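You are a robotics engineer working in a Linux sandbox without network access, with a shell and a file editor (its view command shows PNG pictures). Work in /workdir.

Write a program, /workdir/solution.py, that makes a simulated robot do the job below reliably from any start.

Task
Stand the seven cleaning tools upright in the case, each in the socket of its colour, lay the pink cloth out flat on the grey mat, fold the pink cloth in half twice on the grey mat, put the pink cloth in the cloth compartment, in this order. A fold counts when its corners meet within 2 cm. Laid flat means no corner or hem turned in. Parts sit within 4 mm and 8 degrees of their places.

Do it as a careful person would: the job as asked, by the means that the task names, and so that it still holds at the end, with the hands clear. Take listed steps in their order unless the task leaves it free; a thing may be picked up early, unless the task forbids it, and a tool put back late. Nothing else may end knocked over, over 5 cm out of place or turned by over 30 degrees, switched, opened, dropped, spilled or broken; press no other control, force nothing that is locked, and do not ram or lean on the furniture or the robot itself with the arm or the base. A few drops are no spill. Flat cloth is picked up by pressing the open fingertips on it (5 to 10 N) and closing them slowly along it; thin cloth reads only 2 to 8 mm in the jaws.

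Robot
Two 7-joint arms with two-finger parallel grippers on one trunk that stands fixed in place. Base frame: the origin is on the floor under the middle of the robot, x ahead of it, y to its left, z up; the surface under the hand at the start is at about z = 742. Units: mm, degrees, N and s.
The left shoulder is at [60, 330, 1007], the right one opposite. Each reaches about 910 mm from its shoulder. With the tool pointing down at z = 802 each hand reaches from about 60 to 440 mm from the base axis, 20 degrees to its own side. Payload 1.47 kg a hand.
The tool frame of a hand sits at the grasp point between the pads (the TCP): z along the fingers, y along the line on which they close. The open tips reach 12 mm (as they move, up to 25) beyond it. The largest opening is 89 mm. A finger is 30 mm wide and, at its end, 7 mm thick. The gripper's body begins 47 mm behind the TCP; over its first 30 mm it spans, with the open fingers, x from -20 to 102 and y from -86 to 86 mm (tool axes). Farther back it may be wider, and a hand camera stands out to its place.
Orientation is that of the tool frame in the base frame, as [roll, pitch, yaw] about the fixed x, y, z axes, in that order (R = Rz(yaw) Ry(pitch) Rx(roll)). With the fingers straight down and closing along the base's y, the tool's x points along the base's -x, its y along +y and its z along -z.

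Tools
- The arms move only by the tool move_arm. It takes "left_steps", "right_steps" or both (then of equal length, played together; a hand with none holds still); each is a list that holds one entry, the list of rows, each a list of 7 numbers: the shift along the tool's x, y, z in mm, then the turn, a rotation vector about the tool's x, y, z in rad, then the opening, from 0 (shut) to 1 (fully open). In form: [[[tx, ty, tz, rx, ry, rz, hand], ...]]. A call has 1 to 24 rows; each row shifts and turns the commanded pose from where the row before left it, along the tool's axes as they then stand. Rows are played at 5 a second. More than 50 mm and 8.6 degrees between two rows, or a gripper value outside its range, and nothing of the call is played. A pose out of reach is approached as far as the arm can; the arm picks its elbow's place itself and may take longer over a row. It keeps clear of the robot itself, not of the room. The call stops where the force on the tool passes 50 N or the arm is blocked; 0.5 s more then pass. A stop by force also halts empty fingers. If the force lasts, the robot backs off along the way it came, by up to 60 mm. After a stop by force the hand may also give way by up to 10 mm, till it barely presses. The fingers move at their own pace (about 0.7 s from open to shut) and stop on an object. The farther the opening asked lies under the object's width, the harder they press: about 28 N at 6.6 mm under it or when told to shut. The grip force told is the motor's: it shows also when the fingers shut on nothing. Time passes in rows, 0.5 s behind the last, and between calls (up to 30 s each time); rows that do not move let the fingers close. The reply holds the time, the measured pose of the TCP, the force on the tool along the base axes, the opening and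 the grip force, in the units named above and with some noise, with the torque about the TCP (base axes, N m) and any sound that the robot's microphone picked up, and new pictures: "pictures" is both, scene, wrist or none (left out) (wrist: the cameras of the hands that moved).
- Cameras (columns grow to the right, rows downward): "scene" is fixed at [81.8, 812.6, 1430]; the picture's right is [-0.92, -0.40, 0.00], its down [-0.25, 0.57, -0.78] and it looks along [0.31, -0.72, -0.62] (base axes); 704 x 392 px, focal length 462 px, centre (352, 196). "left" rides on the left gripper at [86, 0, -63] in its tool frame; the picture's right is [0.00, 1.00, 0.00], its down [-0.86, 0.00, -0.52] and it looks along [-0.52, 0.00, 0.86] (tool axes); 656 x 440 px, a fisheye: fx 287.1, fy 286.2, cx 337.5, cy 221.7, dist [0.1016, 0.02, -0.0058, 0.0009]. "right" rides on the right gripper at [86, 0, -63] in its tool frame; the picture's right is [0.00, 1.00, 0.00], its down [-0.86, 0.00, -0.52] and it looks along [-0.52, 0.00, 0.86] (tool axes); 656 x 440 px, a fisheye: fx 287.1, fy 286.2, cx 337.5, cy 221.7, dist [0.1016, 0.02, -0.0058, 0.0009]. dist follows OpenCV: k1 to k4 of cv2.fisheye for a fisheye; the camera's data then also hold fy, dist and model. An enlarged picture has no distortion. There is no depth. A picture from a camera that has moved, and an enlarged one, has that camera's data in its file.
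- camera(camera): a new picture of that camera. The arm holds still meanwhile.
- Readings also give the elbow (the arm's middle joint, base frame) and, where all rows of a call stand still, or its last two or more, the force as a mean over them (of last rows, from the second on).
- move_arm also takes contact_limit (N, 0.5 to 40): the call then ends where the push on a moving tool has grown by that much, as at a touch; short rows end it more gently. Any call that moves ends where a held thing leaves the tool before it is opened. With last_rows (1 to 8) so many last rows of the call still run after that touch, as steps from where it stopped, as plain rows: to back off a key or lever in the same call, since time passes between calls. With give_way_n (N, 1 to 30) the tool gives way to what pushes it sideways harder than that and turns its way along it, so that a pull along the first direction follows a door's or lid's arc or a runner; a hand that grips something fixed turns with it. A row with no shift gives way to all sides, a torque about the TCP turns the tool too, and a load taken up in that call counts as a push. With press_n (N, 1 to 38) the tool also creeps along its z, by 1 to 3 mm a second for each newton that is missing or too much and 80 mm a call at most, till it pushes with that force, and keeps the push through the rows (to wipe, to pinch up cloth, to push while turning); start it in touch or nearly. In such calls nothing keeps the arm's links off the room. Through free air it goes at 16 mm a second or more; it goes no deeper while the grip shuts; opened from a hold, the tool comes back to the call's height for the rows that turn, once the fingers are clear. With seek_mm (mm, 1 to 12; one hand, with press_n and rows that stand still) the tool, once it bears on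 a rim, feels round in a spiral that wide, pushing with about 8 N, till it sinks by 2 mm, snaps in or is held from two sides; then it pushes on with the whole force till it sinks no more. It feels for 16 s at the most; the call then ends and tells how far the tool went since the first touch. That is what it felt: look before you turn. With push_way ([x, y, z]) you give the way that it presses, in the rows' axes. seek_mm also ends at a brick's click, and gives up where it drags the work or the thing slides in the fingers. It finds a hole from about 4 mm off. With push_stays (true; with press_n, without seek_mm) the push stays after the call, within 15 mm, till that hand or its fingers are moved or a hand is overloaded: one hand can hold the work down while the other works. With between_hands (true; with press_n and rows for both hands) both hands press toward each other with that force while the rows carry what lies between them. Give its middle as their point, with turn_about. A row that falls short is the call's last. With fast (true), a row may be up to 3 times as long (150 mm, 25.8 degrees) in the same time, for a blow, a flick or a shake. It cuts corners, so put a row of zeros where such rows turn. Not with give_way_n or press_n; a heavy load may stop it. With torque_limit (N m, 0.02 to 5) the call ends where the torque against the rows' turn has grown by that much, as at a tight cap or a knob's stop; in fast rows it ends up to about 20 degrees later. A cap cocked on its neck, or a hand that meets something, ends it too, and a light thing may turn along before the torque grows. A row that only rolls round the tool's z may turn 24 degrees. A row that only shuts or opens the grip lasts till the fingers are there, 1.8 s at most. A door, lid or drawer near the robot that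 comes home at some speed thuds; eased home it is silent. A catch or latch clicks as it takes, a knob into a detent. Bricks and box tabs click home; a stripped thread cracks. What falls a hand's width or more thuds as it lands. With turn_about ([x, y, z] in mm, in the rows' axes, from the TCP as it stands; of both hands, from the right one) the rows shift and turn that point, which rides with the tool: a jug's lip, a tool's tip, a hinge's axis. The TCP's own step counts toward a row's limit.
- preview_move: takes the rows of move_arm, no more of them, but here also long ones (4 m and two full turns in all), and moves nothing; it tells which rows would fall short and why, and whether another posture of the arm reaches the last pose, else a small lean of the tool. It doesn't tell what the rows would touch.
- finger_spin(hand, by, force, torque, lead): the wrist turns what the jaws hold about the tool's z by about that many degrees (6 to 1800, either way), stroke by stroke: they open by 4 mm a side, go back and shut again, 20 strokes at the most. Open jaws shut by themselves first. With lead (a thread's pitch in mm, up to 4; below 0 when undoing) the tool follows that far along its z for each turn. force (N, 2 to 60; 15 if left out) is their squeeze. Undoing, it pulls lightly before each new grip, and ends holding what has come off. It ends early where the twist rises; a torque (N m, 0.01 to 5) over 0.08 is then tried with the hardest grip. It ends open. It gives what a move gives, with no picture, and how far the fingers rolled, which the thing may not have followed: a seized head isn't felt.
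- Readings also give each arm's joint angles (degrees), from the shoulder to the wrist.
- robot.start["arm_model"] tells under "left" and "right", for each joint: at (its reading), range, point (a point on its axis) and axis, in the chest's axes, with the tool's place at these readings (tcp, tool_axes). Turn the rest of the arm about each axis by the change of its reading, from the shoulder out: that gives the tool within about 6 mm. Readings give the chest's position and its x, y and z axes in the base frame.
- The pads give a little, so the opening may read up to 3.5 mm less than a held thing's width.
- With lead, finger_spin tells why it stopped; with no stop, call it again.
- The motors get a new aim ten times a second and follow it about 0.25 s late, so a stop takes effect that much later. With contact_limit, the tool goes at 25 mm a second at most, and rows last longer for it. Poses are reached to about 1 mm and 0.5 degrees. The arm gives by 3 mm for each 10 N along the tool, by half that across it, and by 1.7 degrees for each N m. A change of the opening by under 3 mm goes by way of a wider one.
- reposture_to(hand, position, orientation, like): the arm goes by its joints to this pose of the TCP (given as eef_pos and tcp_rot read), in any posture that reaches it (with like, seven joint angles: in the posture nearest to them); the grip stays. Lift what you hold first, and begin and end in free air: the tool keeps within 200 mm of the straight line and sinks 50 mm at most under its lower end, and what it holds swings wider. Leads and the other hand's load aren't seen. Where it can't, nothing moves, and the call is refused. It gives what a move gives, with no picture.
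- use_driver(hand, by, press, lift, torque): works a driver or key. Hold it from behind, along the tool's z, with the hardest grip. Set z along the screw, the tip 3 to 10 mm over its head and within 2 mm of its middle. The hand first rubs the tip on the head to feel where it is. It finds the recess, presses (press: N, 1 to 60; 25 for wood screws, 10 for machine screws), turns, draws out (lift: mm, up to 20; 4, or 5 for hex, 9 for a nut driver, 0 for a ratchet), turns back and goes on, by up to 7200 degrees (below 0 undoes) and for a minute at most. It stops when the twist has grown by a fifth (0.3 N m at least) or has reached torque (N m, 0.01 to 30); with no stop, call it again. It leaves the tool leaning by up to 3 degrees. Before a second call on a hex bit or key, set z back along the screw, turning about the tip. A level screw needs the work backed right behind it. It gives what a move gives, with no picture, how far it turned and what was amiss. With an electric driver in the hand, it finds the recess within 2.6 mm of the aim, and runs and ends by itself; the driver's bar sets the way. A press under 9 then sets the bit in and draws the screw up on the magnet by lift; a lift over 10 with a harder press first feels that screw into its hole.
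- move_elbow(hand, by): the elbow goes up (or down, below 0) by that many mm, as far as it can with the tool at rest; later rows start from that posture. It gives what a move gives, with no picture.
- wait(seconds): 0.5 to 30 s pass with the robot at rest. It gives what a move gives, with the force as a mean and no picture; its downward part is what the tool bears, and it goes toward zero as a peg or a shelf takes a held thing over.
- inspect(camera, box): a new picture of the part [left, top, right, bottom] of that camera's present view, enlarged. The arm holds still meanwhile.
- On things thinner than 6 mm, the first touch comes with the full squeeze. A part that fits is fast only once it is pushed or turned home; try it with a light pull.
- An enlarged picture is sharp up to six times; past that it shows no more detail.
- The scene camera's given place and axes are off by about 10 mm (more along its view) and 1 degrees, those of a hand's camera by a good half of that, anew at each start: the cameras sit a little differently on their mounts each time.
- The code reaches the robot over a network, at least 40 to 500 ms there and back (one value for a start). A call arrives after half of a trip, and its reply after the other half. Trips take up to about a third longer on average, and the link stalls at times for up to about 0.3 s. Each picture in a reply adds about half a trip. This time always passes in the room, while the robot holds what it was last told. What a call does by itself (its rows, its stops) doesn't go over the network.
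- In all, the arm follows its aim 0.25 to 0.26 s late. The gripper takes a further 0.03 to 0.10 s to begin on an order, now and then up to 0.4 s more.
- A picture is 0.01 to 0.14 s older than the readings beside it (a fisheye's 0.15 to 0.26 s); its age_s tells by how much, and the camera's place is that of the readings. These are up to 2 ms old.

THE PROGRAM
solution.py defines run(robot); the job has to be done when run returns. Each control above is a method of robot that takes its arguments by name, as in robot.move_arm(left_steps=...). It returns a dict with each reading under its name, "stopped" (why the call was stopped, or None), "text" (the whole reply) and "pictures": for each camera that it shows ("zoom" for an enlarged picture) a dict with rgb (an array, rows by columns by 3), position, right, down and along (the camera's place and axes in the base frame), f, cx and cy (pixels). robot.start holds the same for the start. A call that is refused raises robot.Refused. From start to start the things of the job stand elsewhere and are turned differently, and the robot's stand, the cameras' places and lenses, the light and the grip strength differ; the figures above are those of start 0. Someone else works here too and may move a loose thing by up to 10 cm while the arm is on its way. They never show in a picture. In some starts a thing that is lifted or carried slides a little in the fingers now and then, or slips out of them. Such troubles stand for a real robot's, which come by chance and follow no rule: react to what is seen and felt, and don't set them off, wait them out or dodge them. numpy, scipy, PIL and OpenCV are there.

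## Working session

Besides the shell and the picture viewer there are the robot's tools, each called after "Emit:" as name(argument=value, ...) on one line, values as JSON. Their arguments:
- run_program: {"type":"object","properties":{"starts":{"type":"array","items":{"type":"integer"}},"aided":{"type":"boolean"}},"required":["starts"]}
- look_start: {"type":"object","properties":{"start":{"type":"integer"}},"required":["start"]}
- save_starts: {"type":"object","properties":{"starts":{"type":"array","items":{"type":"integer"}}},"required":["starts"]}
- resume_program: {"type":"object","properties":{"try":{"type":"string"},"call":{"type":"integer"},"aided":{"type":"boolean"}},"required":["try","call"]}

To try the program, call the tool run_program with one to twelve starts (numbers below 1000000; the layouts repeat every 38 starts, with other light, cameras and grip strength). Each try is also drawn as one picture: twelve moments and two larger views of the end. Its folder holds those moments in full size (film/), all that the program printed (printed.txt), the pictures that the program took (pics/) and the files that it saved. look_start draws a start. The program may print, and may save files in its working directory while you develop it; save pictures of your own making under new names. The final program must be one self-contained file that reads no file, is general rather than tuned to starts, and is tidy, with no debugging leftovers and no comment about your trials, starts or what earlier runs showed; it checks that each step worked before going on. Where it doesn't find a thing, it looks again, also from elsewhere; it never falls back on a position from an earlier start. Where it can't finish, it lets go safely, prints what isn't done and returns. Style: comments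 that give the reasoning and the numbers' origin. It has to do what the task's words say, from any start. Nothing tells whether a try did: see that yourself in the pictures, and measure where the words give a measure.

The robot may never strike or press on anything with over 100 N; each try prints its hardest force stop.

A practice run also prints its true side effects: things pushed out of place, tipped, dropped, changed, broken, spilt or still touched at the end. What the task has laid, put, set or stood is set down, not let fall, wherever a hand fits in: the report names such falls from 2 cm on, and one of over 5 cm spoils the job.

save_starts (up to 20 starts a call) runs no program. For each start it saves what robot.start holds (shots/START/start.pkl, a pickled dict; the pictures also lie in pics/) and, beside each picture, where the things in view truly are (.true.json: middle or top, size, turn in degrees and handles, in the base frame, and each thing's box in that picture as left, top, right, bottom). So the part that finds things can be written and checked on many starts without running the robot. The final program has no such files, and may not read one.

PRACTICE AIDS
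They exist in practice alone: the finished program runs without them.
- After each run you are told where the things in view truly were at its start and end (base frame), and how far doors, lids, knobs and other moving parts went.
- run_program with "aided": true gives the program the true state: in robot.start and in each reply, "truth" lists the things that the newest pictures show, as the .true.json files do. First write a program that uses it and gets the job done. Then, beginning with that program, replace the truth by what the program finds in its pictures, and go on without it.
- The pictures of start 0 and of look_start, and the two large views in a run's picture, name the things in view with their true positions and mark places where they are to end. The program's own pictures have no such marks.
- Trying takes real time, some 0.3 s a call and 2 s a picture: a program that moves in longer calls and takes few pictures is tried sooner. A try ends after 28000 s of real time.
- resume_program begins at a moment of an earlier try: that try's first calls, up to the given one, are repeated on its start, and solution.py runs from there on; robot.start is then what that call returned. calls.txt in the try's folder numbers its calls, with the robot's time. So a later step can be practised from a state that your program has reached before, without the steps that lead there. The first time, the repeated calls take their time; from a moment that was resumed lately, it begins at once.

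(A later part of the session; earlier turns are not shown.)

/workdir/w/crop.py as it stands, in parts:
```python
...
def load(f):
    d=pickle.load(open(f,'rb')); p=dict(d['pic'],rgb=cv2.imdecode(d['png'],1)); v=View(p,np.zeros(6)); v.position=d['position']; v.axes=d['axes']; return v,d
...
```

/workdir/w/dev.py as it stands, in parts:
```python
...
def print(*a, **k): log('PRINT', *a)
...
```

```bash
cd /workdir && cat w/lib6.py w/exp7.py w/exp10.py w/res.py w/exp3.py w/t8.py w/t4.py w/cs.sh w/film.sh; cat src/40_tools.py
```

```text
def grab(site, specs, gap, press=8, flat=0, stay=0.0, pic=True):
    """specs: hand -> (middle, closing bearing (inward), yaw)"""
    rig=site.rig; P={}
    for h,(p,u,yaw) in specs.items():
        P[h]=Pose.putting(TIP,at_height(p,MAT_Z+abs(np.sin(np.radians(flat)))*(gap/2+7)),yaw,flat*toward(u))
    def legs(rise=None,on=0,**k): return dict(it for h,p in P.items() for it in h.to(None if rise is None else p+at_height(on*toward(specs[h][1]),rise),**k).items())
    for h in P: site.travel(h,P[h]+50*UP,gap)
    rig.move(legs(15,stride=20)); rig.move(legs(3,stride=10)); rig.move(legs(rows=4),press_n=press)
    P={h:h.pose for h in P}
    rig.move(legs(0,stay*gap/2+0.01,gap=0,rows=8),legs(rows=2),press_n=press)
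    P={h:h.pose for h in P}
    rig.move(legs(10,stride=5),legs(30,stride=15))
    for h in P:
        if pic: rig.settle(); shot(h.look_closely(h.pose.to_base(TIP + np.array([[0, -55, -30], [85, 75, 35]]))))
        log('P',h.name[0],'g',h.gap,'drift',h.tip[:2]-specs[h][0])
    return P
def both(rig,f): return dict(it for h in rig.hands for it in f(h).items())
def drape(site,q):
    rig=site.rig; L,R=rig.hands; u=bearing(q[1]+q[2]-q[0]-q[3]); side=toward(u+90)
    grab(site,{L:(q[2:].mean(0)-11*side,u,u+90),R:(q[:2].mean(0)+11*side,u,u-90)},40)
    w=length(L.tip-R.tip); m=site.mat.to_local((L.tip+R.tip)/2)
    def at(x,z,turn=0,y=0,lean=0,out=0,**k): return both(rig,lambda h:h.to(h.tip_pose(at_height(site.mat.to_base(np.array([x,y])+h.side*(w/2+out)*toward(turn+90)),MAT_Z+z),turn+90*h.side,np.array([lean,0.])),**k))
    rig.move(at(m[0],140,u,m[1],stride=20),at(50,140,stride=20),at(50,140,rows=3)); sceneshot(site); log('hang',ctruth().tolist(),[h.reading('force') for h in rig.hands])
    rig.move(at(30,120,stride=15),at(-20,85,stride=15),at(-80,25,lean=25,stride=15),at(-95,10,lean=35,stride=10)); sceneshot(site); log('laid',ctruth().tolist())
    rig.move(at(-95,16,lean=35,gap=20,rows=3),at(-110,40,lean=35,stride=10),at(-110,130))
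def flip(site,q,short=34):
    global C0
    rig=site.rig; R=rig.right; C0=ctruth(); l,r=q[2:].mean(0),q[:2].mean(0); u=bearing(l-r); specs={R:(r,u,u-90)}
    P=edge_pinch(site,specs,34,42,7,10); arc(site,specs,P,{R:l},short,20,0,30)
def stow2(site,start,way,size,bite=36,gap=50,flat=7,side=0):
        rig, hand = site.rig, site.rig.left; y0=wrap(way+90,hand.heading(start),180)
        middle = site.case.to_base(COMPARTMENT_AT); options = []; free=size-25
        for trail in site.case.turn + np.arange(0, 360, 90):
            yaw = y0 + trail - way
            path = [hand.tip_pose(at_height(middle + along * toward(trail)+side*toward(trail+90), CASE_FLOOR + height), yaw)
                    for along, height in ((size / 2-5, free + 40), (size / 2-5, free+10), (size / 2 - 45, free - 25), (40 - size / 2, 30), (25 - size / 2, 12))]
            room = min(site.clearance(pose.to_base(hand_points(hand, 30))) for pose in path)
            options.append((min(room, 8) - length(path[-1].lean) / 20 - abs(wrap(yaw - hand.heading(middle))) / 60, trail, path))
        _, trail, path = max(options, key=lambda option: option[0])
        start=start+side*toward(way+90); grab(site,{hand:(start+(bite-gap/2)*toward(way),way,y0)},gap,10,flat,0.7); m=start+size/2*toward(way)
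        rig.move(hand.to(hand.tip_pose(at_height(m, MAT_Z + size), y0), stride=20), hand.to(hand.tip_pose(at_height(m, 1020), y0), stride=25))
        sceneshot(site,hand.tip+np.array([[-110,0,-170],[110,0,50]])); log('hang',[(hand.pose.to_local(c)-TIP) for c in ctruth()])
        rig.move(hand.to(hand.tip_pose(at_height(path[0].to_base(TIP), 1020), path[0].yaw), stride=25), hand.to(path[0], stride=25), hand.to(rows=3))
        rig.move(*(hand.to(pose, stride=15) for pose in path[1:]))
        rig.move(hand.to(gap=30, rows=3))
        rig.move(hand.to(hand.pose + 40 * UP, stride=10), hand.to(hand.pose + 130 * UP))
        m=at_height(middle,CASE_FLOOR); rig.move(hand.to(hand.view_pose(m,330),OPEN)); rig.settle(); Outline.seen(hand.look_closely(level_grid(m,110,750,110)),m,160); log('STOWED',ctruth().tolist(),TRUTH['pink cloth']['top_z'])
OFF=[0,0]
def pair(site,mid,across,w,z,trail,lean=0,tilts=(0,0),**k):
    return both(site.rig,lambda h:h.to(h.tip_pose(at_height(mid+h.side*w/2*toward(across),MAT_Z+z),across+OFF[h.side<0],lean*toward(trail)-h.side*tilts[h.side<0]*toward(across)),**k))
def laydown(site,centre,across,trail,tilts=(0,0),low=0):
    rig=site.rig; L,R=rig.hands; w=length((L.tip-R.tip)[:2]); m=(L.tip+R.tip)[:2]/2; a0=bearing(L.tip-R.tip)
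    at=lambda s,z,lean=0,**k: pair(site,centre+s*toward(trail),across,w,z,trail,lean,tilts,**k)
    rig.move(pair(site,m,a0,w,140,trail,0,tilts,stride=20),*(pair(site,m+t*(centre+85*toward(trail)-m),a0+t*(across-a0),w,140,trail,0,tilts,stride=20) for t in (.2,.4,.6,.8,1)),at(85,140,rows=3)); sceneshot(site); log('hang',ctruth().tolist())
    rig.move(at(65,120,stride=15),at(15,85,stride=15),at(-45,25+low,25,stride=15),at(-60,10+low,35,stride=10))
    rig.move(at(-60,16+low,35,gap=20,rows=3),at(-75,40,35,stride=10),at(-75,130))
def spread_of(): C=ctruth(); return round(max(length(a-b) for a in C for b in C),1), C.tolist()
def one_hand(site,hand,p,way,bite,gap,size,centre,trail,flat=0,stay=.7):
    rig=site.rig; y0=wrap(way+90,hand.heading(p),180)
    grab(site,{hand:(p+(bite-gap/2)*toward(way),way,y0)},gap,9,flat,stay); free=size-bite
    at=lambda s,z,lean=0,**k: hand.to(hand.tip_pose(at_height(centre+s*toward(trail),MAT_Z+z),y0+trail-way,lean*toward(trail)),**k)
    rig.move(hand.to(hand.tip_pose(at_height(p+.6*size*toward(way),MAT_Z+free+30),y0),stride=20),at(size/2,free+30,stride=20),at(size/2,free+30,rows=3)); sceneshot(site); log('hang',spread_of())
    rig.move(at(size/2-10,free+5,stride=15),at(size/2-65,free-35,stride=15),at(bite+10-size/2,25,25,stride=15),at(bite-5-size/2,10,35,stride=10))
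    rig.move(at(bite-5-size/2,16,35,gap=20,rows=3),at(bite-20-size/2,40,35,stride=10),at(bite-20-size/2,130))
def fold2(site,q,spine_way):
    rig=site.rig; L,R=rig.hands
    mids=(q+np.roll(q,-1,0))/2; i=np.argmax(mids@toward(spine_way)); a,b=mids[i],mids[i-2]; across=bearing(a-b); d=toward(across)
    grab(site,{L:(a-11*d,across+90,across)},40)
    pose=R.tip_pose(at_height(L.tip[:2]-113*d,MAT_Z+12),across-180,25*d)
    site.travel(R,pose+70*UP,70); rig.settle(); shot(R.look(),'s'); sceneshot(site)
    rig.move(R.to(pose,stride=15)); rig.move(R.to(gap=0,rows=6),R.to(rows=2)); rig.move(R.to(pose+25*UP,stride=10)); rig.settle(); shot(R.look(),'s'); log('second',R.gap,L.gap)
    return across
def run(robot):
    site=resumed(robot,*CFG); rig=site.rig; f=Folder(site); L,R=rig.hands; M=site.mat.middle
    try:
        q=f.look(R).quad; u=bearing(q[1]+q[2]-q[0]-q[3]); side=toward(u+90)
        grab(site,{L:(q[2:].mean(0)-11*side,u,u-90),R:(q[:2].mean(0)+11*side,u,u-90)},40,pic=False)
        OFF[:]=-180,-180; laydown(site,M+[0,0],140,230); rig.rest(L)
        across=fold2(site,f.look(R).quad,50)
        OFF[:]=0,-180; laydown(site,M,60,-30,(0,25),6); rig.rest(L)
        o=f.look(R); log('TWICE',spread_of())
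        for bite,gap in ((30,40),(40,50)):
            q=o.quad; i=np.argmax(length(q-ctruth().mean(0)[:2])); one_hand(site,R,q[i],bearing(q[i-2]-q[i]),bite,gap,190,M,-75); o=f.look(R); log('MOVED',spread_of())
    except Exception:
        log(traceback.format_exc()); rig.robot.wait(seconds=1); rig.robot.camera(camera='scene')
def corner_pose(h,p,inward,tilt,gap,yaw):
    """outer corner of the fingertips on p"""
    s=np.sign(np.cos(np.radians(yaw-inward)))
    return Pose.putting(np.array([-15*s,0,finger_reach(gap)]),at_height(p,MAT_Z),yaw,tilt*toward(inward))
def pair_pinch(site,P,gap,press):
    rig=site.rig
    legs=lambda rise=None,**k: both(rig,lambda h:h.to(None if rise is None else P[h]+rise*UP,**k))
    for h in P: site.travel(h,P[h]+40*UP,gap)
    rig.move(legs(15,stride=20)); rig.move(legs(5,stride=10)); rig.move(legs(rows=6),press_n=press)
    rig.move(legs(gap=0,rows=8),legs(rows=2),press_n=press); log('drift',[h.pose.tcp-P[h].tcp for h in P])
    rig.move(legs(10,stride=5)); rig.move(legs(30,stride=15)); rig.settle()
    for h in P: shot(h.look_closely(h.pose.to_base(TIP + np.array([[0, -65, -30], [45, 85, 55]]))))
    log('PAIR',press,[(h.gap,h.reading('grasp_force')) for h in P])
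    return legs
def run(robot):
    site=resumed(robot,*CFG); rig=site.rig; f=Folder(site); L,R=rig.hands; M=site.mat.middle
    try:
        q=f.look(R).quad; mids=(q+np.roll(q,-1,0))/2; i=np.argmax(mids@toward(50)); a,b=mids[i],mids[i-2]; across=bearing(a-b); d=toward(across)
        if SWEEP:
            p=corner_pose(R,b+10*d,across,0,40,across-180); site.travel(R,p+30*UP,40); rig.move(R.to(p+5*UP,stride=15)); rig.move(R.to(rows=4),press_n=4)
            rig.move(R.to(R.pose+at_height(SWEEP*d,0),stride=3),R.to(rows=1),press_n=4); rig.move(R.to(R.pose+30*UP,stride=10)); rig.settle(); shot(R.look(),'s'); log('swept',ctruth().tolist())
        P={L:corner_pose(L,a-5*d,across+180,TILT,40,across),R:corner_pose(R,b+2*d,across,TILT,40,across-180)}
        pair_pinch(site,P,40,PRESSN)
        OFF[:]=0,-180; laydown(site,M,60,-30,(TILT,TILT),3); rig.rest(L)
        o=f.look(R); log('TWICE',spread_of())
    except Exception:
        log(traceback.format_exc()); rig.robot.wait(seconds=1); rig.robot.camera(camera='scene')
def resumed(robot, mounts, mat, case):
    rig=Rig(Spy(robot)); site=Site(rig)
    for h,m in zip(rig.hands,mounts): h.mount=np.array(m)
    site.mat=Frame(np.array(mat,float),0); site.case=Frame(np.array(case[:2],float),case[2]); site.tools={k:site.socket(k) for k in KINDS}
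    return site
def trial(site, specs, press=7, lift=35):
    """specs: hand -> (corner index, depth, gap, off, tilt, flat)"""
    rig=site.rig; C=ctruth(); mid=np.array(TRUTH['pink cloth']['centre']); P={}; G={}
    for h,(i,depth,gap,off,tilt,flat) in specs.items():
        u=INW[i]; yaw=wrap(u+off+90,h.heading(C[i]),180); t=tilt*np.sign(np.cos(np.radians(yaw-h.heading(C[i]))))
        lean=t*toward(yaw)+flat*toward(u+off); G[h]=gap
        P[h]=Pose.putting(TIP,at_height(C[i][:2]+depth*toward(u)+(8*np.sign(t)*toward(yaw) if off==0 else 0),MAT_Z+corner_drop(tilt)+abs(np.sin(np.radians(flat)))*(gap/2+7)),yaw,lean)
    legs=lambda rise=None,gap=None,**k: dict(it for h,p in P.items() for it in h.to(None if rise is None else p+rise*UP,G[h] if gap=='g' else gap,**k).items())
    rig.move(legs(60,'g'),legs(8,stride=20)); rig.move(legs(rows=5),legs(gap=0,rows=3),legs(rows=1),press_n=press)
    rig.move(legs(10,stride=5),legs(lift,stride=15)); rig.settle()
    for h in P:
        shot(h.look_closely(h.pose.to_base(TIP + np.array([[0, -45, -25], [20, 60, 45]])))); log('T',h.name[0],specs[h],press,'g',h.gap,*[h.pose.to_local(c)-TIP for c in ctruth() if length(c-h.tip)<90])
    rig.move(legs(5,stride=12),legs(gap=20,rows=2),legs(60,stride=25)); h.look(); log(' z',ctruth()[:,2]-742)
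def sceneshot(site, pts=None):
    rig=site.rig
    if not hasattr(site,'sv'): site.sv=View(rig.robot.camera(camera='scene')['pictures']['scene'],np.zeros(6))
    if pts is None: pts=np.r_[at_height(site.mat.corners(np.array([320,320])),742),at_height(site.mat.corners(np.array([100,300])),900)]
    p=site.sv.project(pts); shot(View(rig.robot.inspect(camera='scene',box=[int(v) for v in (*p.min(0),*p.max(0))])['pictures']['zoom'],np.zeros(6)))
def sideshot(site,hand,p,size=110):
    rig=site.rig; p=at_height(p,750); rig.move(hand.to(hand.view_pose(p,260,56),OPEN)); rig.settle(); shot(hand.look_closely(np.r_[level_grid(p,size,742,size),level_grid(p,size,780,size)]))
def fold1(self, outline, depth=11, gap=36):
        rig, quad = self.rig, outline.quad
        ends = {rig.left: quad[[3, 2]], rig.right: quad[[0, 1]]}
        way = bearing(quad[1] + quad[2] - quad[0] - quad[3])
        poses = {}
        for hand, (start, end) in ends.items():
            closing = way - 45 * hand.side
            poses[hand] = Pose.putting(TIP,at_height(start + depth * toward(closing),MAT_Z),closing-90)
        self.pinch(poses, gap); log('after pinch',ctruth().tolist())
        def legs(a, up=0, on=0, **options):
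            leg = {}; share=(1-np.cos(np.radians(a)))/2; height=16+94*np.sin(np.radians(a))**1.3+up
            for hand, (start, end) in ends.items():
                point = start + share * (end - start) + 10 * toward(way - 90 * hand.side) + (10 - 40 * share**2+on) * toward(way)
                leg |= hand.to(hand.tip_pose(at_height(point, MAT_Z + height), poses[hand].yaw + 45 * hand.side * min(1, a/60), -max(0,a-90)/2*toward(way)), **options)
            return leg
        for aa in ((30,50,70,90),(110,130,145,160,180)):
            rig.move(*(legs(a, stride=22) for a in aa)); shot(rig.left.look(),'s');shot(rig.right.look(),'s'); log('held', ctruth().tolist(), [(h.tip,h.reading('force')[1]) for h in rig.hands])
            for h in ends: ends[h][1]=min(ctruth(),key=lambda c:length(c[:2]-ends[h][1])+3*c[2])[:2]
        rig.move(legs(180, gap=24, rows=3))
        rig.move(legs(180, 15,20, stride=10), legs(180, 100,20))
def trial2(site, specs, press=7, lift=50):
    """specs: hand -> (point, inward, bite, gap, flat)"""
    rig=site.rig; P={}; G={}
    for h,(p,u,bite,gap,flat) in specs.items():
        yaw=wrap(u+90,h.heading(p),180); G[h]=gap
        P[h]=Pose.putting(TIP,at_height(p+(bite-gap/2)*toward(u),MAT_Z+abs(np.sin(np.radians(flat)))*(gap/2+7)),yaw,flat*toward(u))
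    legs=lambda rise=None,gap=None,**k: dict(it for h,p in P.items() for it in h.to(None if rise is None else p+rise*UP+at_height(rise/4*toward(specs[h][1]),0),G[h] if gap=='g' else gap,**k).items())
    rig.move(legs(60,'g'),legs(4,stride=20)); rig.move(legs(rows=5),legs(gap=0,rows=5),legs(rows=1),press_n=press)
    rig.move(legs(10,stride=5),legs(lift,stride=15)); rig.settle()
    for h in P:
        shot(h.look_closely(h.pose.to_base(TIP + np.array([[0, -55, -30], [85, 75, 35]])))); log('T',h.name[0],specs[h][2:],press,'g',h.gap,h.reading('grasp_force'),*[h.pose.to_local(c)-TIP for c in ctruth() if length(c-h.tip)<130])
    rig.move(legs(8,stride=12),legs(gap=50,rows=2),legs(60,stride=25)); h.look(); log(' z',ctruth().tolist())
def run(robot):
    rig=Rig(Spy(robot)); site=Site(rig); L,R=rig.hands
    try:
        site.survey(); f=Folder(site)
        for i in range(3):
            try:
                if f.spread(): log('FLAT'); break
            except Setback as e:
                log('SETBACK',e); f.let_go()
            if _SIM[0]>230: rig.rest(L); f.look(R); break
        rig.rest(R)
    except Exception:
        log(traceback.format_exc()); rig.robot.wait(seconds=1); rig.robot.camera(camera='scene')
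# dry run of the cloth motions with a kinematic fake robot
from t4 import *
class Dry:
    def __init__(s,start): s.start=start; s.r=dict(start); s.n=0
    def move_arm(s,**k):
        for h,side in (('left',1),('right',-1)):
            for row in k.get(h+'_steps',[[]])[0][:4 if k.get('contact_limit')==2 else 99]:
                assert length(np.array(row[:3]))<50.01 and np.degrees(length(np.array(row[3:6])))<8.61,row
< truncated lines 191-192 >
...s']=s.r[h+'_eef_pos']+R.apply(row[:3]); s.r[h+'_tcp_rot']=(R*Rotation.from_rotvec(row[3:6])).as_euler('xyz',degrees=True); s.r[h+'_finger_gap']=max(2.4,89*row[6]); s.r[h+'_joint angles']=EASY_POSTURE
        s.n+=len(next(iter(k.values()))[0])*.2+.5
        s.r['stopped']='as much as was asked' if k.get('contact_limit')==2 else None; return s.r
    def __getattr__(s,n): return lambda **k: s.r
def dry(s):
    site=fake(s); site.tools={k:site.socket(k) for k in KINDS}; site.rig.robot=Dry(site.rig.robot.start)
    for h in site.rig.hands: site.rig.rest(h)
    return site
def poly(P): return Outline(np.concatenate([np.linspace(a,b,int(length(b-a)*2),endpoint=False) for a,b in zip(P,np.roll(P,-1,0))]))
if __name__=='__main__':
  for s in (0,1,11,16):
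    site=dry(s); f=Folder(site); M=site.mat.to_base
    outs=iter([poly(M([(-60,-60),(60,-60),(60,60),(-60,60)])),poly(M([(-165,140),(40,-125),(140,-115),(130,-20)])),poly(M([(-140,140),(-140,-140),(140,-140),(140,140)]))])
    f.look=lambda *a: next(outs); import sol; sol.log=print; t=time.time()
    f.spread(); print(s,site.rig.robot.n,time.time()-t)
import sys,pickle,time,types; sys.path.insert(0,'/workdir/w')
from sol import *; from tab import truth
def fake(s):
    d=pickle.load(open(f'/workdir/shots/{s}/start.pkl','rb')); T=truth(s); rig=Rig(types.SimpleNamespace(start=d)); site=Site(rig)
    C=T['black kit case']; site.case=Frame(np.array(C['centre'][:2]),C['yaw']); site.mat=Frame(np.array(T.get('grey mat',{'top':[660,-255]})['top'][:2],float),0)
    site.tools={k:Tool(k,at_height(T[k.name]['centre'],T[k.name]['foot_top_z'][0]),UP) for k in KINDS if k.name in T}; return site
if __name__=='__main__':
  for s in range(38):
    site=fake(s); p=Packer(site); out=[]; t=time.time()
    for k in p.choose_order(list(site.tools)):
        try: g,r=p.choose_grip(site.tools[k]); out.append('%s-%s%d:%.0f'%(k.name[0],g.hand.name[0],g.tilt,r) if r<7 else '')
        except Setback: out.append('NONE')
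        site.tools[k]=site.socket(k)
    print(s,*out,end='|')
#!/bin/bash
cd /workdir; W=${W:-220} w/sum.sh $1 "$2" | sed -E 's/nearest corner \(tool axes from tip\)//g; s/np.float64//g; s/array//g; s/([0-9]\.[0-9]{2})[0-9]+/\1/g; s/\.0([],])/\1/g; s/ +/ /g; s/ [0-9]+s\]/]/g; s/\[ /[/g; s/ \]/]/g; s/left/L/g; s/right/R/g; s/, /,/g'
#!/bin/bash
# film.sh cols width kinds runglob... -> w/a.png of saved o/c/t pictures in order
cd /workdir; c=$1; w=$2; k=$3; shift 3; python3 w/mont.py $c $w $(for r in "$@"; do for d in runs/$r; do ls $d/[$k]0*.png | awk -F/ '{print substr($NF,2) " " $0}' | sort | cut -d' ' -f2 | tail -${T:-999}; done; done)
# ------------------------------------------------------------------------------------------
# Packing the tools
# ------------------------------------------------------------------------------------------
SOCKET_DEPTH = CASE_TOP - CASE_FLOOR
SIDE_ROOM = 5.0     # between each open finger and the tool; neighbours stand from 18 mm away
GOOD_CLEARANCE = 4.0


@dataclass(frozen=True)
class Grip:
    """A way to hold a tool: the fingertips at a height on it, and the hand tilted from its axis
    toward the camera's side, about the line on which the fingers close."""
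    hand: Hand
    kind: Kind
    tilt: float
    height: float

    @classmethod
    def for_packing(cls, hand, kind, tilt):
        """With 22 mm of the pads on the tool, as long as that leaves 5 mm over the case."""
        return cls(hand, kind, tilt, max(kind.shoulder - 22, SOCKET_DEPTH + 5 + corner_drop(tilt)))

    @property
    def gap(self):
        return 2 * (self.kind.radius + SIDE_ROOM)

    def pose(self, tool, yaw):
        """The hand's pose on the upright tool."""
        return Pose.putting(TIP, tool.at(self.height), yaw, self.tilt * toward(yaw))


class Packer:
    """Takes the tools to their sockets."""

    def __init__(self, site):
        self.site, self.rig = site, site.rig
        self.loads = {}     # for a hand that holds a tool: the tool and the hand's pose as taken

    # -------------------------------------------------------------------------- planning
    def room(self, hand, pose, points, kind):
        """The hand's clearance at a pose on a tool, if it can get there and lift from there.
        The fingers are meant to come close to case and table, so 2 mm are enough for those."""
        if not (hand.reaches(pose) and hand.reaches(pose + 120 * UP)):
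            return -np.inf
        points = pose.to_base(points)
        fixed = self.site.fixed_clearance(points)
        return min(self.site.tool_clearance(points, kind), fixed if fixed < 2 else np.inf)

    def best_yaw(self, grip, tool):
        """The clearance and yaw of the roomiest way round that an upright tool can be held."""
        points, options = hand_points(grip.hand, grip.gap), []
        for twist in range(-112, 113, 7):
            yaw = grip.hand.heading(tool.foot) + twist
            room = self.room(grip.hand, grip.pose(tool, yaw), points, tool.kind)
            options.append((min(room, 14) - abs(twist) / 60, room, yaw))
        return max(options)[1:]

    def choose_grip(self, tool):
        """The straightest grip with room and reach both at the tool and at its socket (or else
        the roomiest), and its clearance."""
        options = []
        for tilt, hand in itertools.product((0, 10, 20, -10, 30, -20, 38, 46), self.rig.hands):
            grip = Grip.for_packing(hand, tool.kind, tilt)
            options.append((grip, min(self.best_yaw(grip, at)[0] for at in (tool, self.site.socket(tool.kind)))))
            if options[-1][1] >= GOOD_CLEARANCE:
                break
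        return max(options, key=lambda option: option[1])

    def choose_order(self, kinds):
        """The usual order; but a hand that has to lean out over the near sockets to reach the
        far ones must fill those first."""
        site, known = self.site, self.site.tools

        def tightest(order):
            site.tools, rooms = dict(known), [GOOD_CLEARANCE]
            for kind in order:
                rooms += [self.choose_grip(known[kind])[1]] if known[kind].upright else []
                site.tools[kind] = site.socket(kind)
            site.tools = known
            return min(rooms)

        def lateness(kind, weight):
            return KINDS.index(kind) - weight * length(site.socket(kind).foot - self.rig.left.shoulder)

        if tightest(kinds) >= GOOD_CLEARANCE:
            return kinds
        return max((sorted(kinds, key=lambda kind: lateness(kind, weight)) for weight in (0, 0.03, 0.1, 1)), key=tightest)

    def free_places(self, kind):
        """Places on the bare table with 40 mm of room round them, the roomiest first."""
        site = self.site
        places = level_grid(site.mat.to_base(TABLE_FROM_MAT.mean(axis=0)), 400, TABLE_Z, 40).reshape(-1, 3)
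        places = places[site.on_table(places, 60) & (site.ground(places) == TABLE_Z)]
        rooms = np.array([min(site.tool_clearance(place[None], kind), site.case_distance(place[None])[0],
                              site.mat.to_local(place)[1] - MAT_SIZE[1] / 2) for place in places])
        return [places[index] for index in np.argsort(-rooms) if rooms[index] > 40 + kind.radius]

    def grips_on_lying(self, tool, leans):
        """Each (grip, pose) with room on a lying tool. The fingers lean toward its foot by one
        of the given angles, with the camera toward its top (side 1) or toward its foot (-1)."""
        kind = tool.kind
        for (side, lean), share, hand in itertools.product(leans, (0.7, 0.5), self.rig.hands):
            grip = Grip(hand, kind, side * (90 - lean), share * kind.shoulder)
            fingers = -np.sin(np.radians(lean)) * tool.axis - np.cos(np.radians(lean)) * UP
            past_axis = (kind.radius - 3 - corner_drop(lean)) / -fingers[2]
            pose = Pose.putting(TIP, tool.at(grip.height) + past_axis * fingers,
                                bearing(side * tool.axis), -lean * tool.axis[:2])
            if self.room(hand, pose, hand_points(hand, grip.gap), kind) > 2:
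                yield grip, pose

    # -------------------------------------------------------------------------- moving
    def descend(self, hand, pose, heights):
        """Comes down on a pose in stages, each of which takes out what the last one missed.
        Going on downward keeps the play in the joints to one side."""
        for height in heights:
            self.rig.move(hand.to(pose + height * UP, stride=12))

    def held(self, hand):
        tool, pose = self.loads[hand]
        return tool.carried(pose, hand.pose)

    def take(self, grip, pose):
        """Takes a tool at about that pose. Someone may have moved it, or put another beside it,
        so the hand looks again from just above and feels its way down."""
        site, rig, hand, kind = self.site, self.rig, grip.hand, grip.kind
        rig.rest(rig.other(hand))
        expected = site.tools[kind]
        over = expected.hull()[:, 2].max() + 20 + corner_drop(length(pose.lean)) - pose.to_base(TIP)[2]
        site.travel(hand, pose + over * UP, grip.gap)
        rig.settle()
        site.check_neighbours(hand.look(), expected)
        tool = refit_tool(hand.look_closely(expected.hull(30)), expected)
        if tool is None:
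            raise Setback(f"the {kind.name} is no longer where it was")
        pose = pose.moved_with(expected.frame, tool.frame)
        self.descend(hand, pose, (over - 8, over - 14))
        if rig.move(hand.to(pose, stride=4), contact_limit=4) and hand.pose.tcp[2] > pose.tcp[2] + 4:
            raise Setback(f"the fingers met something on their way to the {kind.name}")
        rig.move(hand.to(gap=2 * kind.radius - 8, rows=2), hand.to(rows=2))
        if abs(hand.gap - 2 * kind.radius) > 4:
            raise Setback(f"the {kind.name} is not between the fingers")
        self.loads[hand] = tool.carried(pose, hand.pose), hand.pose
        del site.tools[kind]

    def release(self, hand):
        tool, gap = self.held(hand), hand.gap + 2 * SIDE_ROOM
        del self.loads[hand]
        self.rig.move(hand.to(gap=gap), hand.to(rows=2))
        self.rig.move(hand.to(hand.pose + (tool.hull()[:, 2].max() + 30 - hand.tip[2]) * UP, stride=12))

    def set_down(self, hand, pose):
        """Lowers a held tool until it bears on what is under it, and lets go."""
        self.site.travel(hand, pose + 25 * UP, load=self.held(hand).hull())
        self.rig.move(hand.to(pose + -10 * UP, stride=2), contact_limit=3)
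        self.release(hand)

    def insert(self, grip):
        site, rig, hand, kind = self.site, self.rig, grip.hand, grip.kind
        yaw = self.best_yaw(grip, site.socket(kind))[1]
        site.travel(hand, grip.pose(site.socket(kind), yaw) + (SOCKET_DEPTH + 30) * UP, load=self.held(hand).hull())
        # Seen from the same place, rings and tool share the camera's errors, which so cancel.
        rig.settle()
        if not site.follow_case(hand.look_closely(socket_field(site.case))):
            raise Setback("the case is no longer where it was")
        tool = refit_held(hand.look_closely(self.held(hand).hull(20)), self.held(hand), hand.pose)
        if tool is None:
            raise Setback(f"the {kind.name} has shifted too far in the fingers")
        axis = tool.axis @ hand.pose.axes
        tilt = np.degrees(np.arctan2(axis[0], -axis[2]))
        home = Pose.putting(hand.pose.to_local(tool.foot), site.socket(kind).foot, yaw, tilt * toward(yaw))
        self.descend(hand, home + SOCKET_DEPTH * UP, (20, 12, 6))
        rig.move(hand.to(home + -8 * UP, stride=2), contact_limit=4)
        if hand.pose.tcp[2] - home.tcp[2] > 6:      # it bears on the rim or binds
            rig.move(hand.to(rows=3), press_n=8, seek_mm=4, push_way=(-UP @ hand.pose.axes).tolist())
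        log('inserted', kind.name, hand.pose.tcp - home.tcp)
        if hand.pose.tcp[2] - home.tcp[2] > SOCKET_DEPTH / 2:
            raise Setback(f"the {kind.name} did not go into its socket")
        self.release(hand)
        site.tools[kind] = site.socket(kind)

    def stand_up(self, tool):
        """Stands a fallen tool on a free place. The hand can't go level so near the table, so
        it takes the tool at a slant and makes the quarter turn through the vertical. Where
        there is no room for that, the tool is first laid where there is."""
        kind, slants = tool.kind, ((1, 28), (-1, 45))
        places = self.free_places(kind)
        for (grip, pose), place in itertools.product(self.grips_on_lying(tool, slants), places):
            room, yaw = self.best_yaw(grip, Tool(kind, place, UP))
            if room > 3 * GOOD_CLEARANCE:
                self.take(grip, pose)
                foot = grip.hand.pose.to_local(self.held(grip.hand).foot)
                return self.set_down(grip.hand, Pose.putting(foot, place, yaw, grip.tilt * toward(yaw)))
        steep = list(itertools.product((1, -1), (0, 20, -20)))
        for (grip, pose), place, turn in itertools.product(self.grips_on_lying(tool, steep), places, range(0, 360, 45)):
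            axis = at_height(toward(turn), 0)
            laid = Tool(kind, place + kind.radius * UP - kind.height / 2 * axis, axis)
            goal = pose.moved_with(tool.frame, laid.frame) + (laid.foot[2] - tool.foot[2]) * UP
            if (self.room(grip.hand, goal, hand_points(grip.hand, grip.gap), kind) > GOOD_CLEARANCE
                    and any(self.grips_on_lying(laid, slants))):
                self.take(grip, pose)
                return self.set_down(grip.hand, goal)
        raise Setback(f"there is no way to stand the {kind.name} up")

    def let_go(self):
        """Puts back what a hand still holds, and takes the hands clear."""
        for hand in self.rig.hands:
            if hand in self.loads and hand.gap > hand.asked_gap + 3:
                self.set_down(hand, self.loads[hand][1])
            self.loads.pop(hand, None)
            if hand.tip[2] < TABLE_Z + 120:
                self.rig.move(hand.to(gap=max(hand.gap + 6, hand.asked_gap)), hand.to(hand.pose + 60 * UP, stride=12))
            self.rig.rest(hand)

    def step(self):
        """Looks the table over and packs what is loose. Tells whether all was packed already."""
        site = self.site
        site.find_tools()
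        loose = [kind for kind in KINDS if kind in site.tools and not site.packed(kind)]
        if not loose and len(site.tools) < len(KINDS):
            raise Setback("not found: " + ", ".join(kind.name for kind in KINDS if kind not in site.tools))
        for kind in self.choose_order(loose):
            tool = site.tools[kind]
            if not tool.upright:
                self.stand_up(tool)
                break
            grip, room = self.choose_grip(tool)
            if room <= 0:
                raise Setback(f"there is no room to pack the {kind.name}")
            self.take(grip, grip.pose(tool, self.best_yaw(grip, tool)[1]))
            self.insert(grip)
        return not loose
```

```bash
cd /workdir && python3 -c "
import json
for s in (7,):
    t=json.load(open(f'shots/{s}/pics/000_scene.true.json'))
    print(json.dumps(t,indent=0)[:100])
    for x in (t if isinstance(t,list) else t['things']):
        if 'cloth' in x['name'] or 'mat' in x['name']: print(x)
"; ls runs; ls runs/028_start7; ls shots/7/pics; nproc
```

```text
{
"time_s": 0.0,
"things": [
{
"name": "black kit case",
"centre": [
618.0,
244.0,
755.0
],
"size": 
{'name': 'pink cloth', 'centre': [587.0, -113.0, 760.0], 'corners': [[494.0, -69.0, 757.0], [587.0, -211.0, 743.0], [703.0, -101.0, 758.0], [652.0, -12.0, 743.0]], 'top_z': 796.0, 'own_corners': [[494.0, -69.0, 757.0], [564.0, -99.0, 743.0], [570.0, -166.0, 765.0], [652.0, -12.0, 743.0]], 'lies_open': 0.32, 'box': [210, 164, 300, 219]}
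{'name': 'grey mat', 'top': [560.0, -155.0, 742.0], 'size': [360.0, 380.0], 'yaw': -90.0}
{'name': 'cloth compartment', 'top': [615.0, 189.0, 746.0], 'size': [180.0, 180.0], 'yaw': -94.0}
003_start0
004_start1
004_start2
004_start22
005_start1
006_start1
007_start1
007_start34
007_start6
008_start1
008_start20
008_start22
008_start27
008_start34
008_start4
008_start7
008_start9
009_start1
009_start22
009_start34
009_start7
009_start9
010_start0
010_start1
010_start11
010_start13
010_start2
010_start3
010_start4
010_start5
011_start0
011_start11
011_start13
011_start2
011_start4
011_start8
012_start13
012_start4
013_start11
013_start13
013_start4
014_start16
014_start2
014_start20
014_start25
015_start1
015_start18
015_start2
015_start20
015_start22
015_start24
015_start27
015_start34
015_start4
015_start6
015_start7
015_start9
016_start7
017_start7
018_start7
019_start7
020_start7
021_start7
022_start7
023_start7
024_start7
025_start7
026_start7
027_start7
028_start7
029_start7
calls.txt
film
film.png
log.txt
o0007.pkl
o0007.png
o0039.pkl
o0039.png
pics
printed.txt
s0015.png
solution.py
t0027.png
t0028.png
t0031.png
000_left.json
000_left.png
000_left.true.json
000_right.json
000_right.png
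000_right.true.json
000_scene.json
000_scene.png
000_scene.true.json
2
```

View /workdir/start0/pics/000_scene.png

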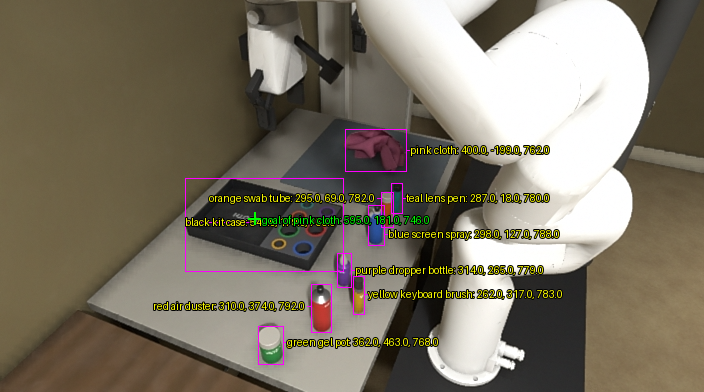

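```bash
cd /workdir && w/film.sh 8 230 o '015_start7' '015_start9' '015_start1' '015_start22' '015_start34'; ls runs/015_start7; cat w/crop.py; cat w/sum.sh
```

```text
calls.txt
film
film.png
log.txt
o0044.pkl
o0044.png
o0060.pkl
o0060.png
o0080.pkl
o0080.png
o0101.pkl
o0101.png
o0132.pkl
o0132.png
pics
printed.txt
solution.py
"""crop.py out half pkl:corner ... close-ups round true corners"""
import sys,pickle,cv2,numpy as np; sys.path.insert(0,'/workdir/w')
from sol import *
def load(f):
    d=pickle.load(open(f,'rb')); p=dict(d['pic'],rgb=cv2.imdecode(d['png'],1)); v=View(p,np.zeros(6)); v.position=d['position']; v.axes=d['axes']; return v,d
if __name__=='__main__':
    ims=[]
    for s in sys.argv[1:]:
        v,d=load('runs/'+s+'.pkl')
        for c in d['truth']:
            im=v.resample(v.rgb,level_grid(c,45,c[2],0.36)); im=np.ascontiguousarray((255*(im/255)**.7).astype('u1').transpose(1,0,2)[::-1,::-1,::-1]); cv2.circle(im,(125,125),3,(0,255,255),1); cv2.putText(im,'%s z%d'%(s[9:],c[2]),(2,14),0,.45,(0,255,255)); ims.append(im)
    while len(ims)%8: ims.append(ims[0]*0)
    cv2.imwrite('w/a.png',np.vstack([np.hstack(ims[i:i+8]) for i in range(0,len(ims),8)]))
#!/bin/bash
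cd /workdir; date; for d in runs/$1*; do echo == $d; grep -v -E "\]   \.|^  |outline|^$|Traceback|mount|\] mat ${2:+|$2}" $d/log.txt | cut -c1-${W:-170} | tr '\n' ';'; echo; done
```

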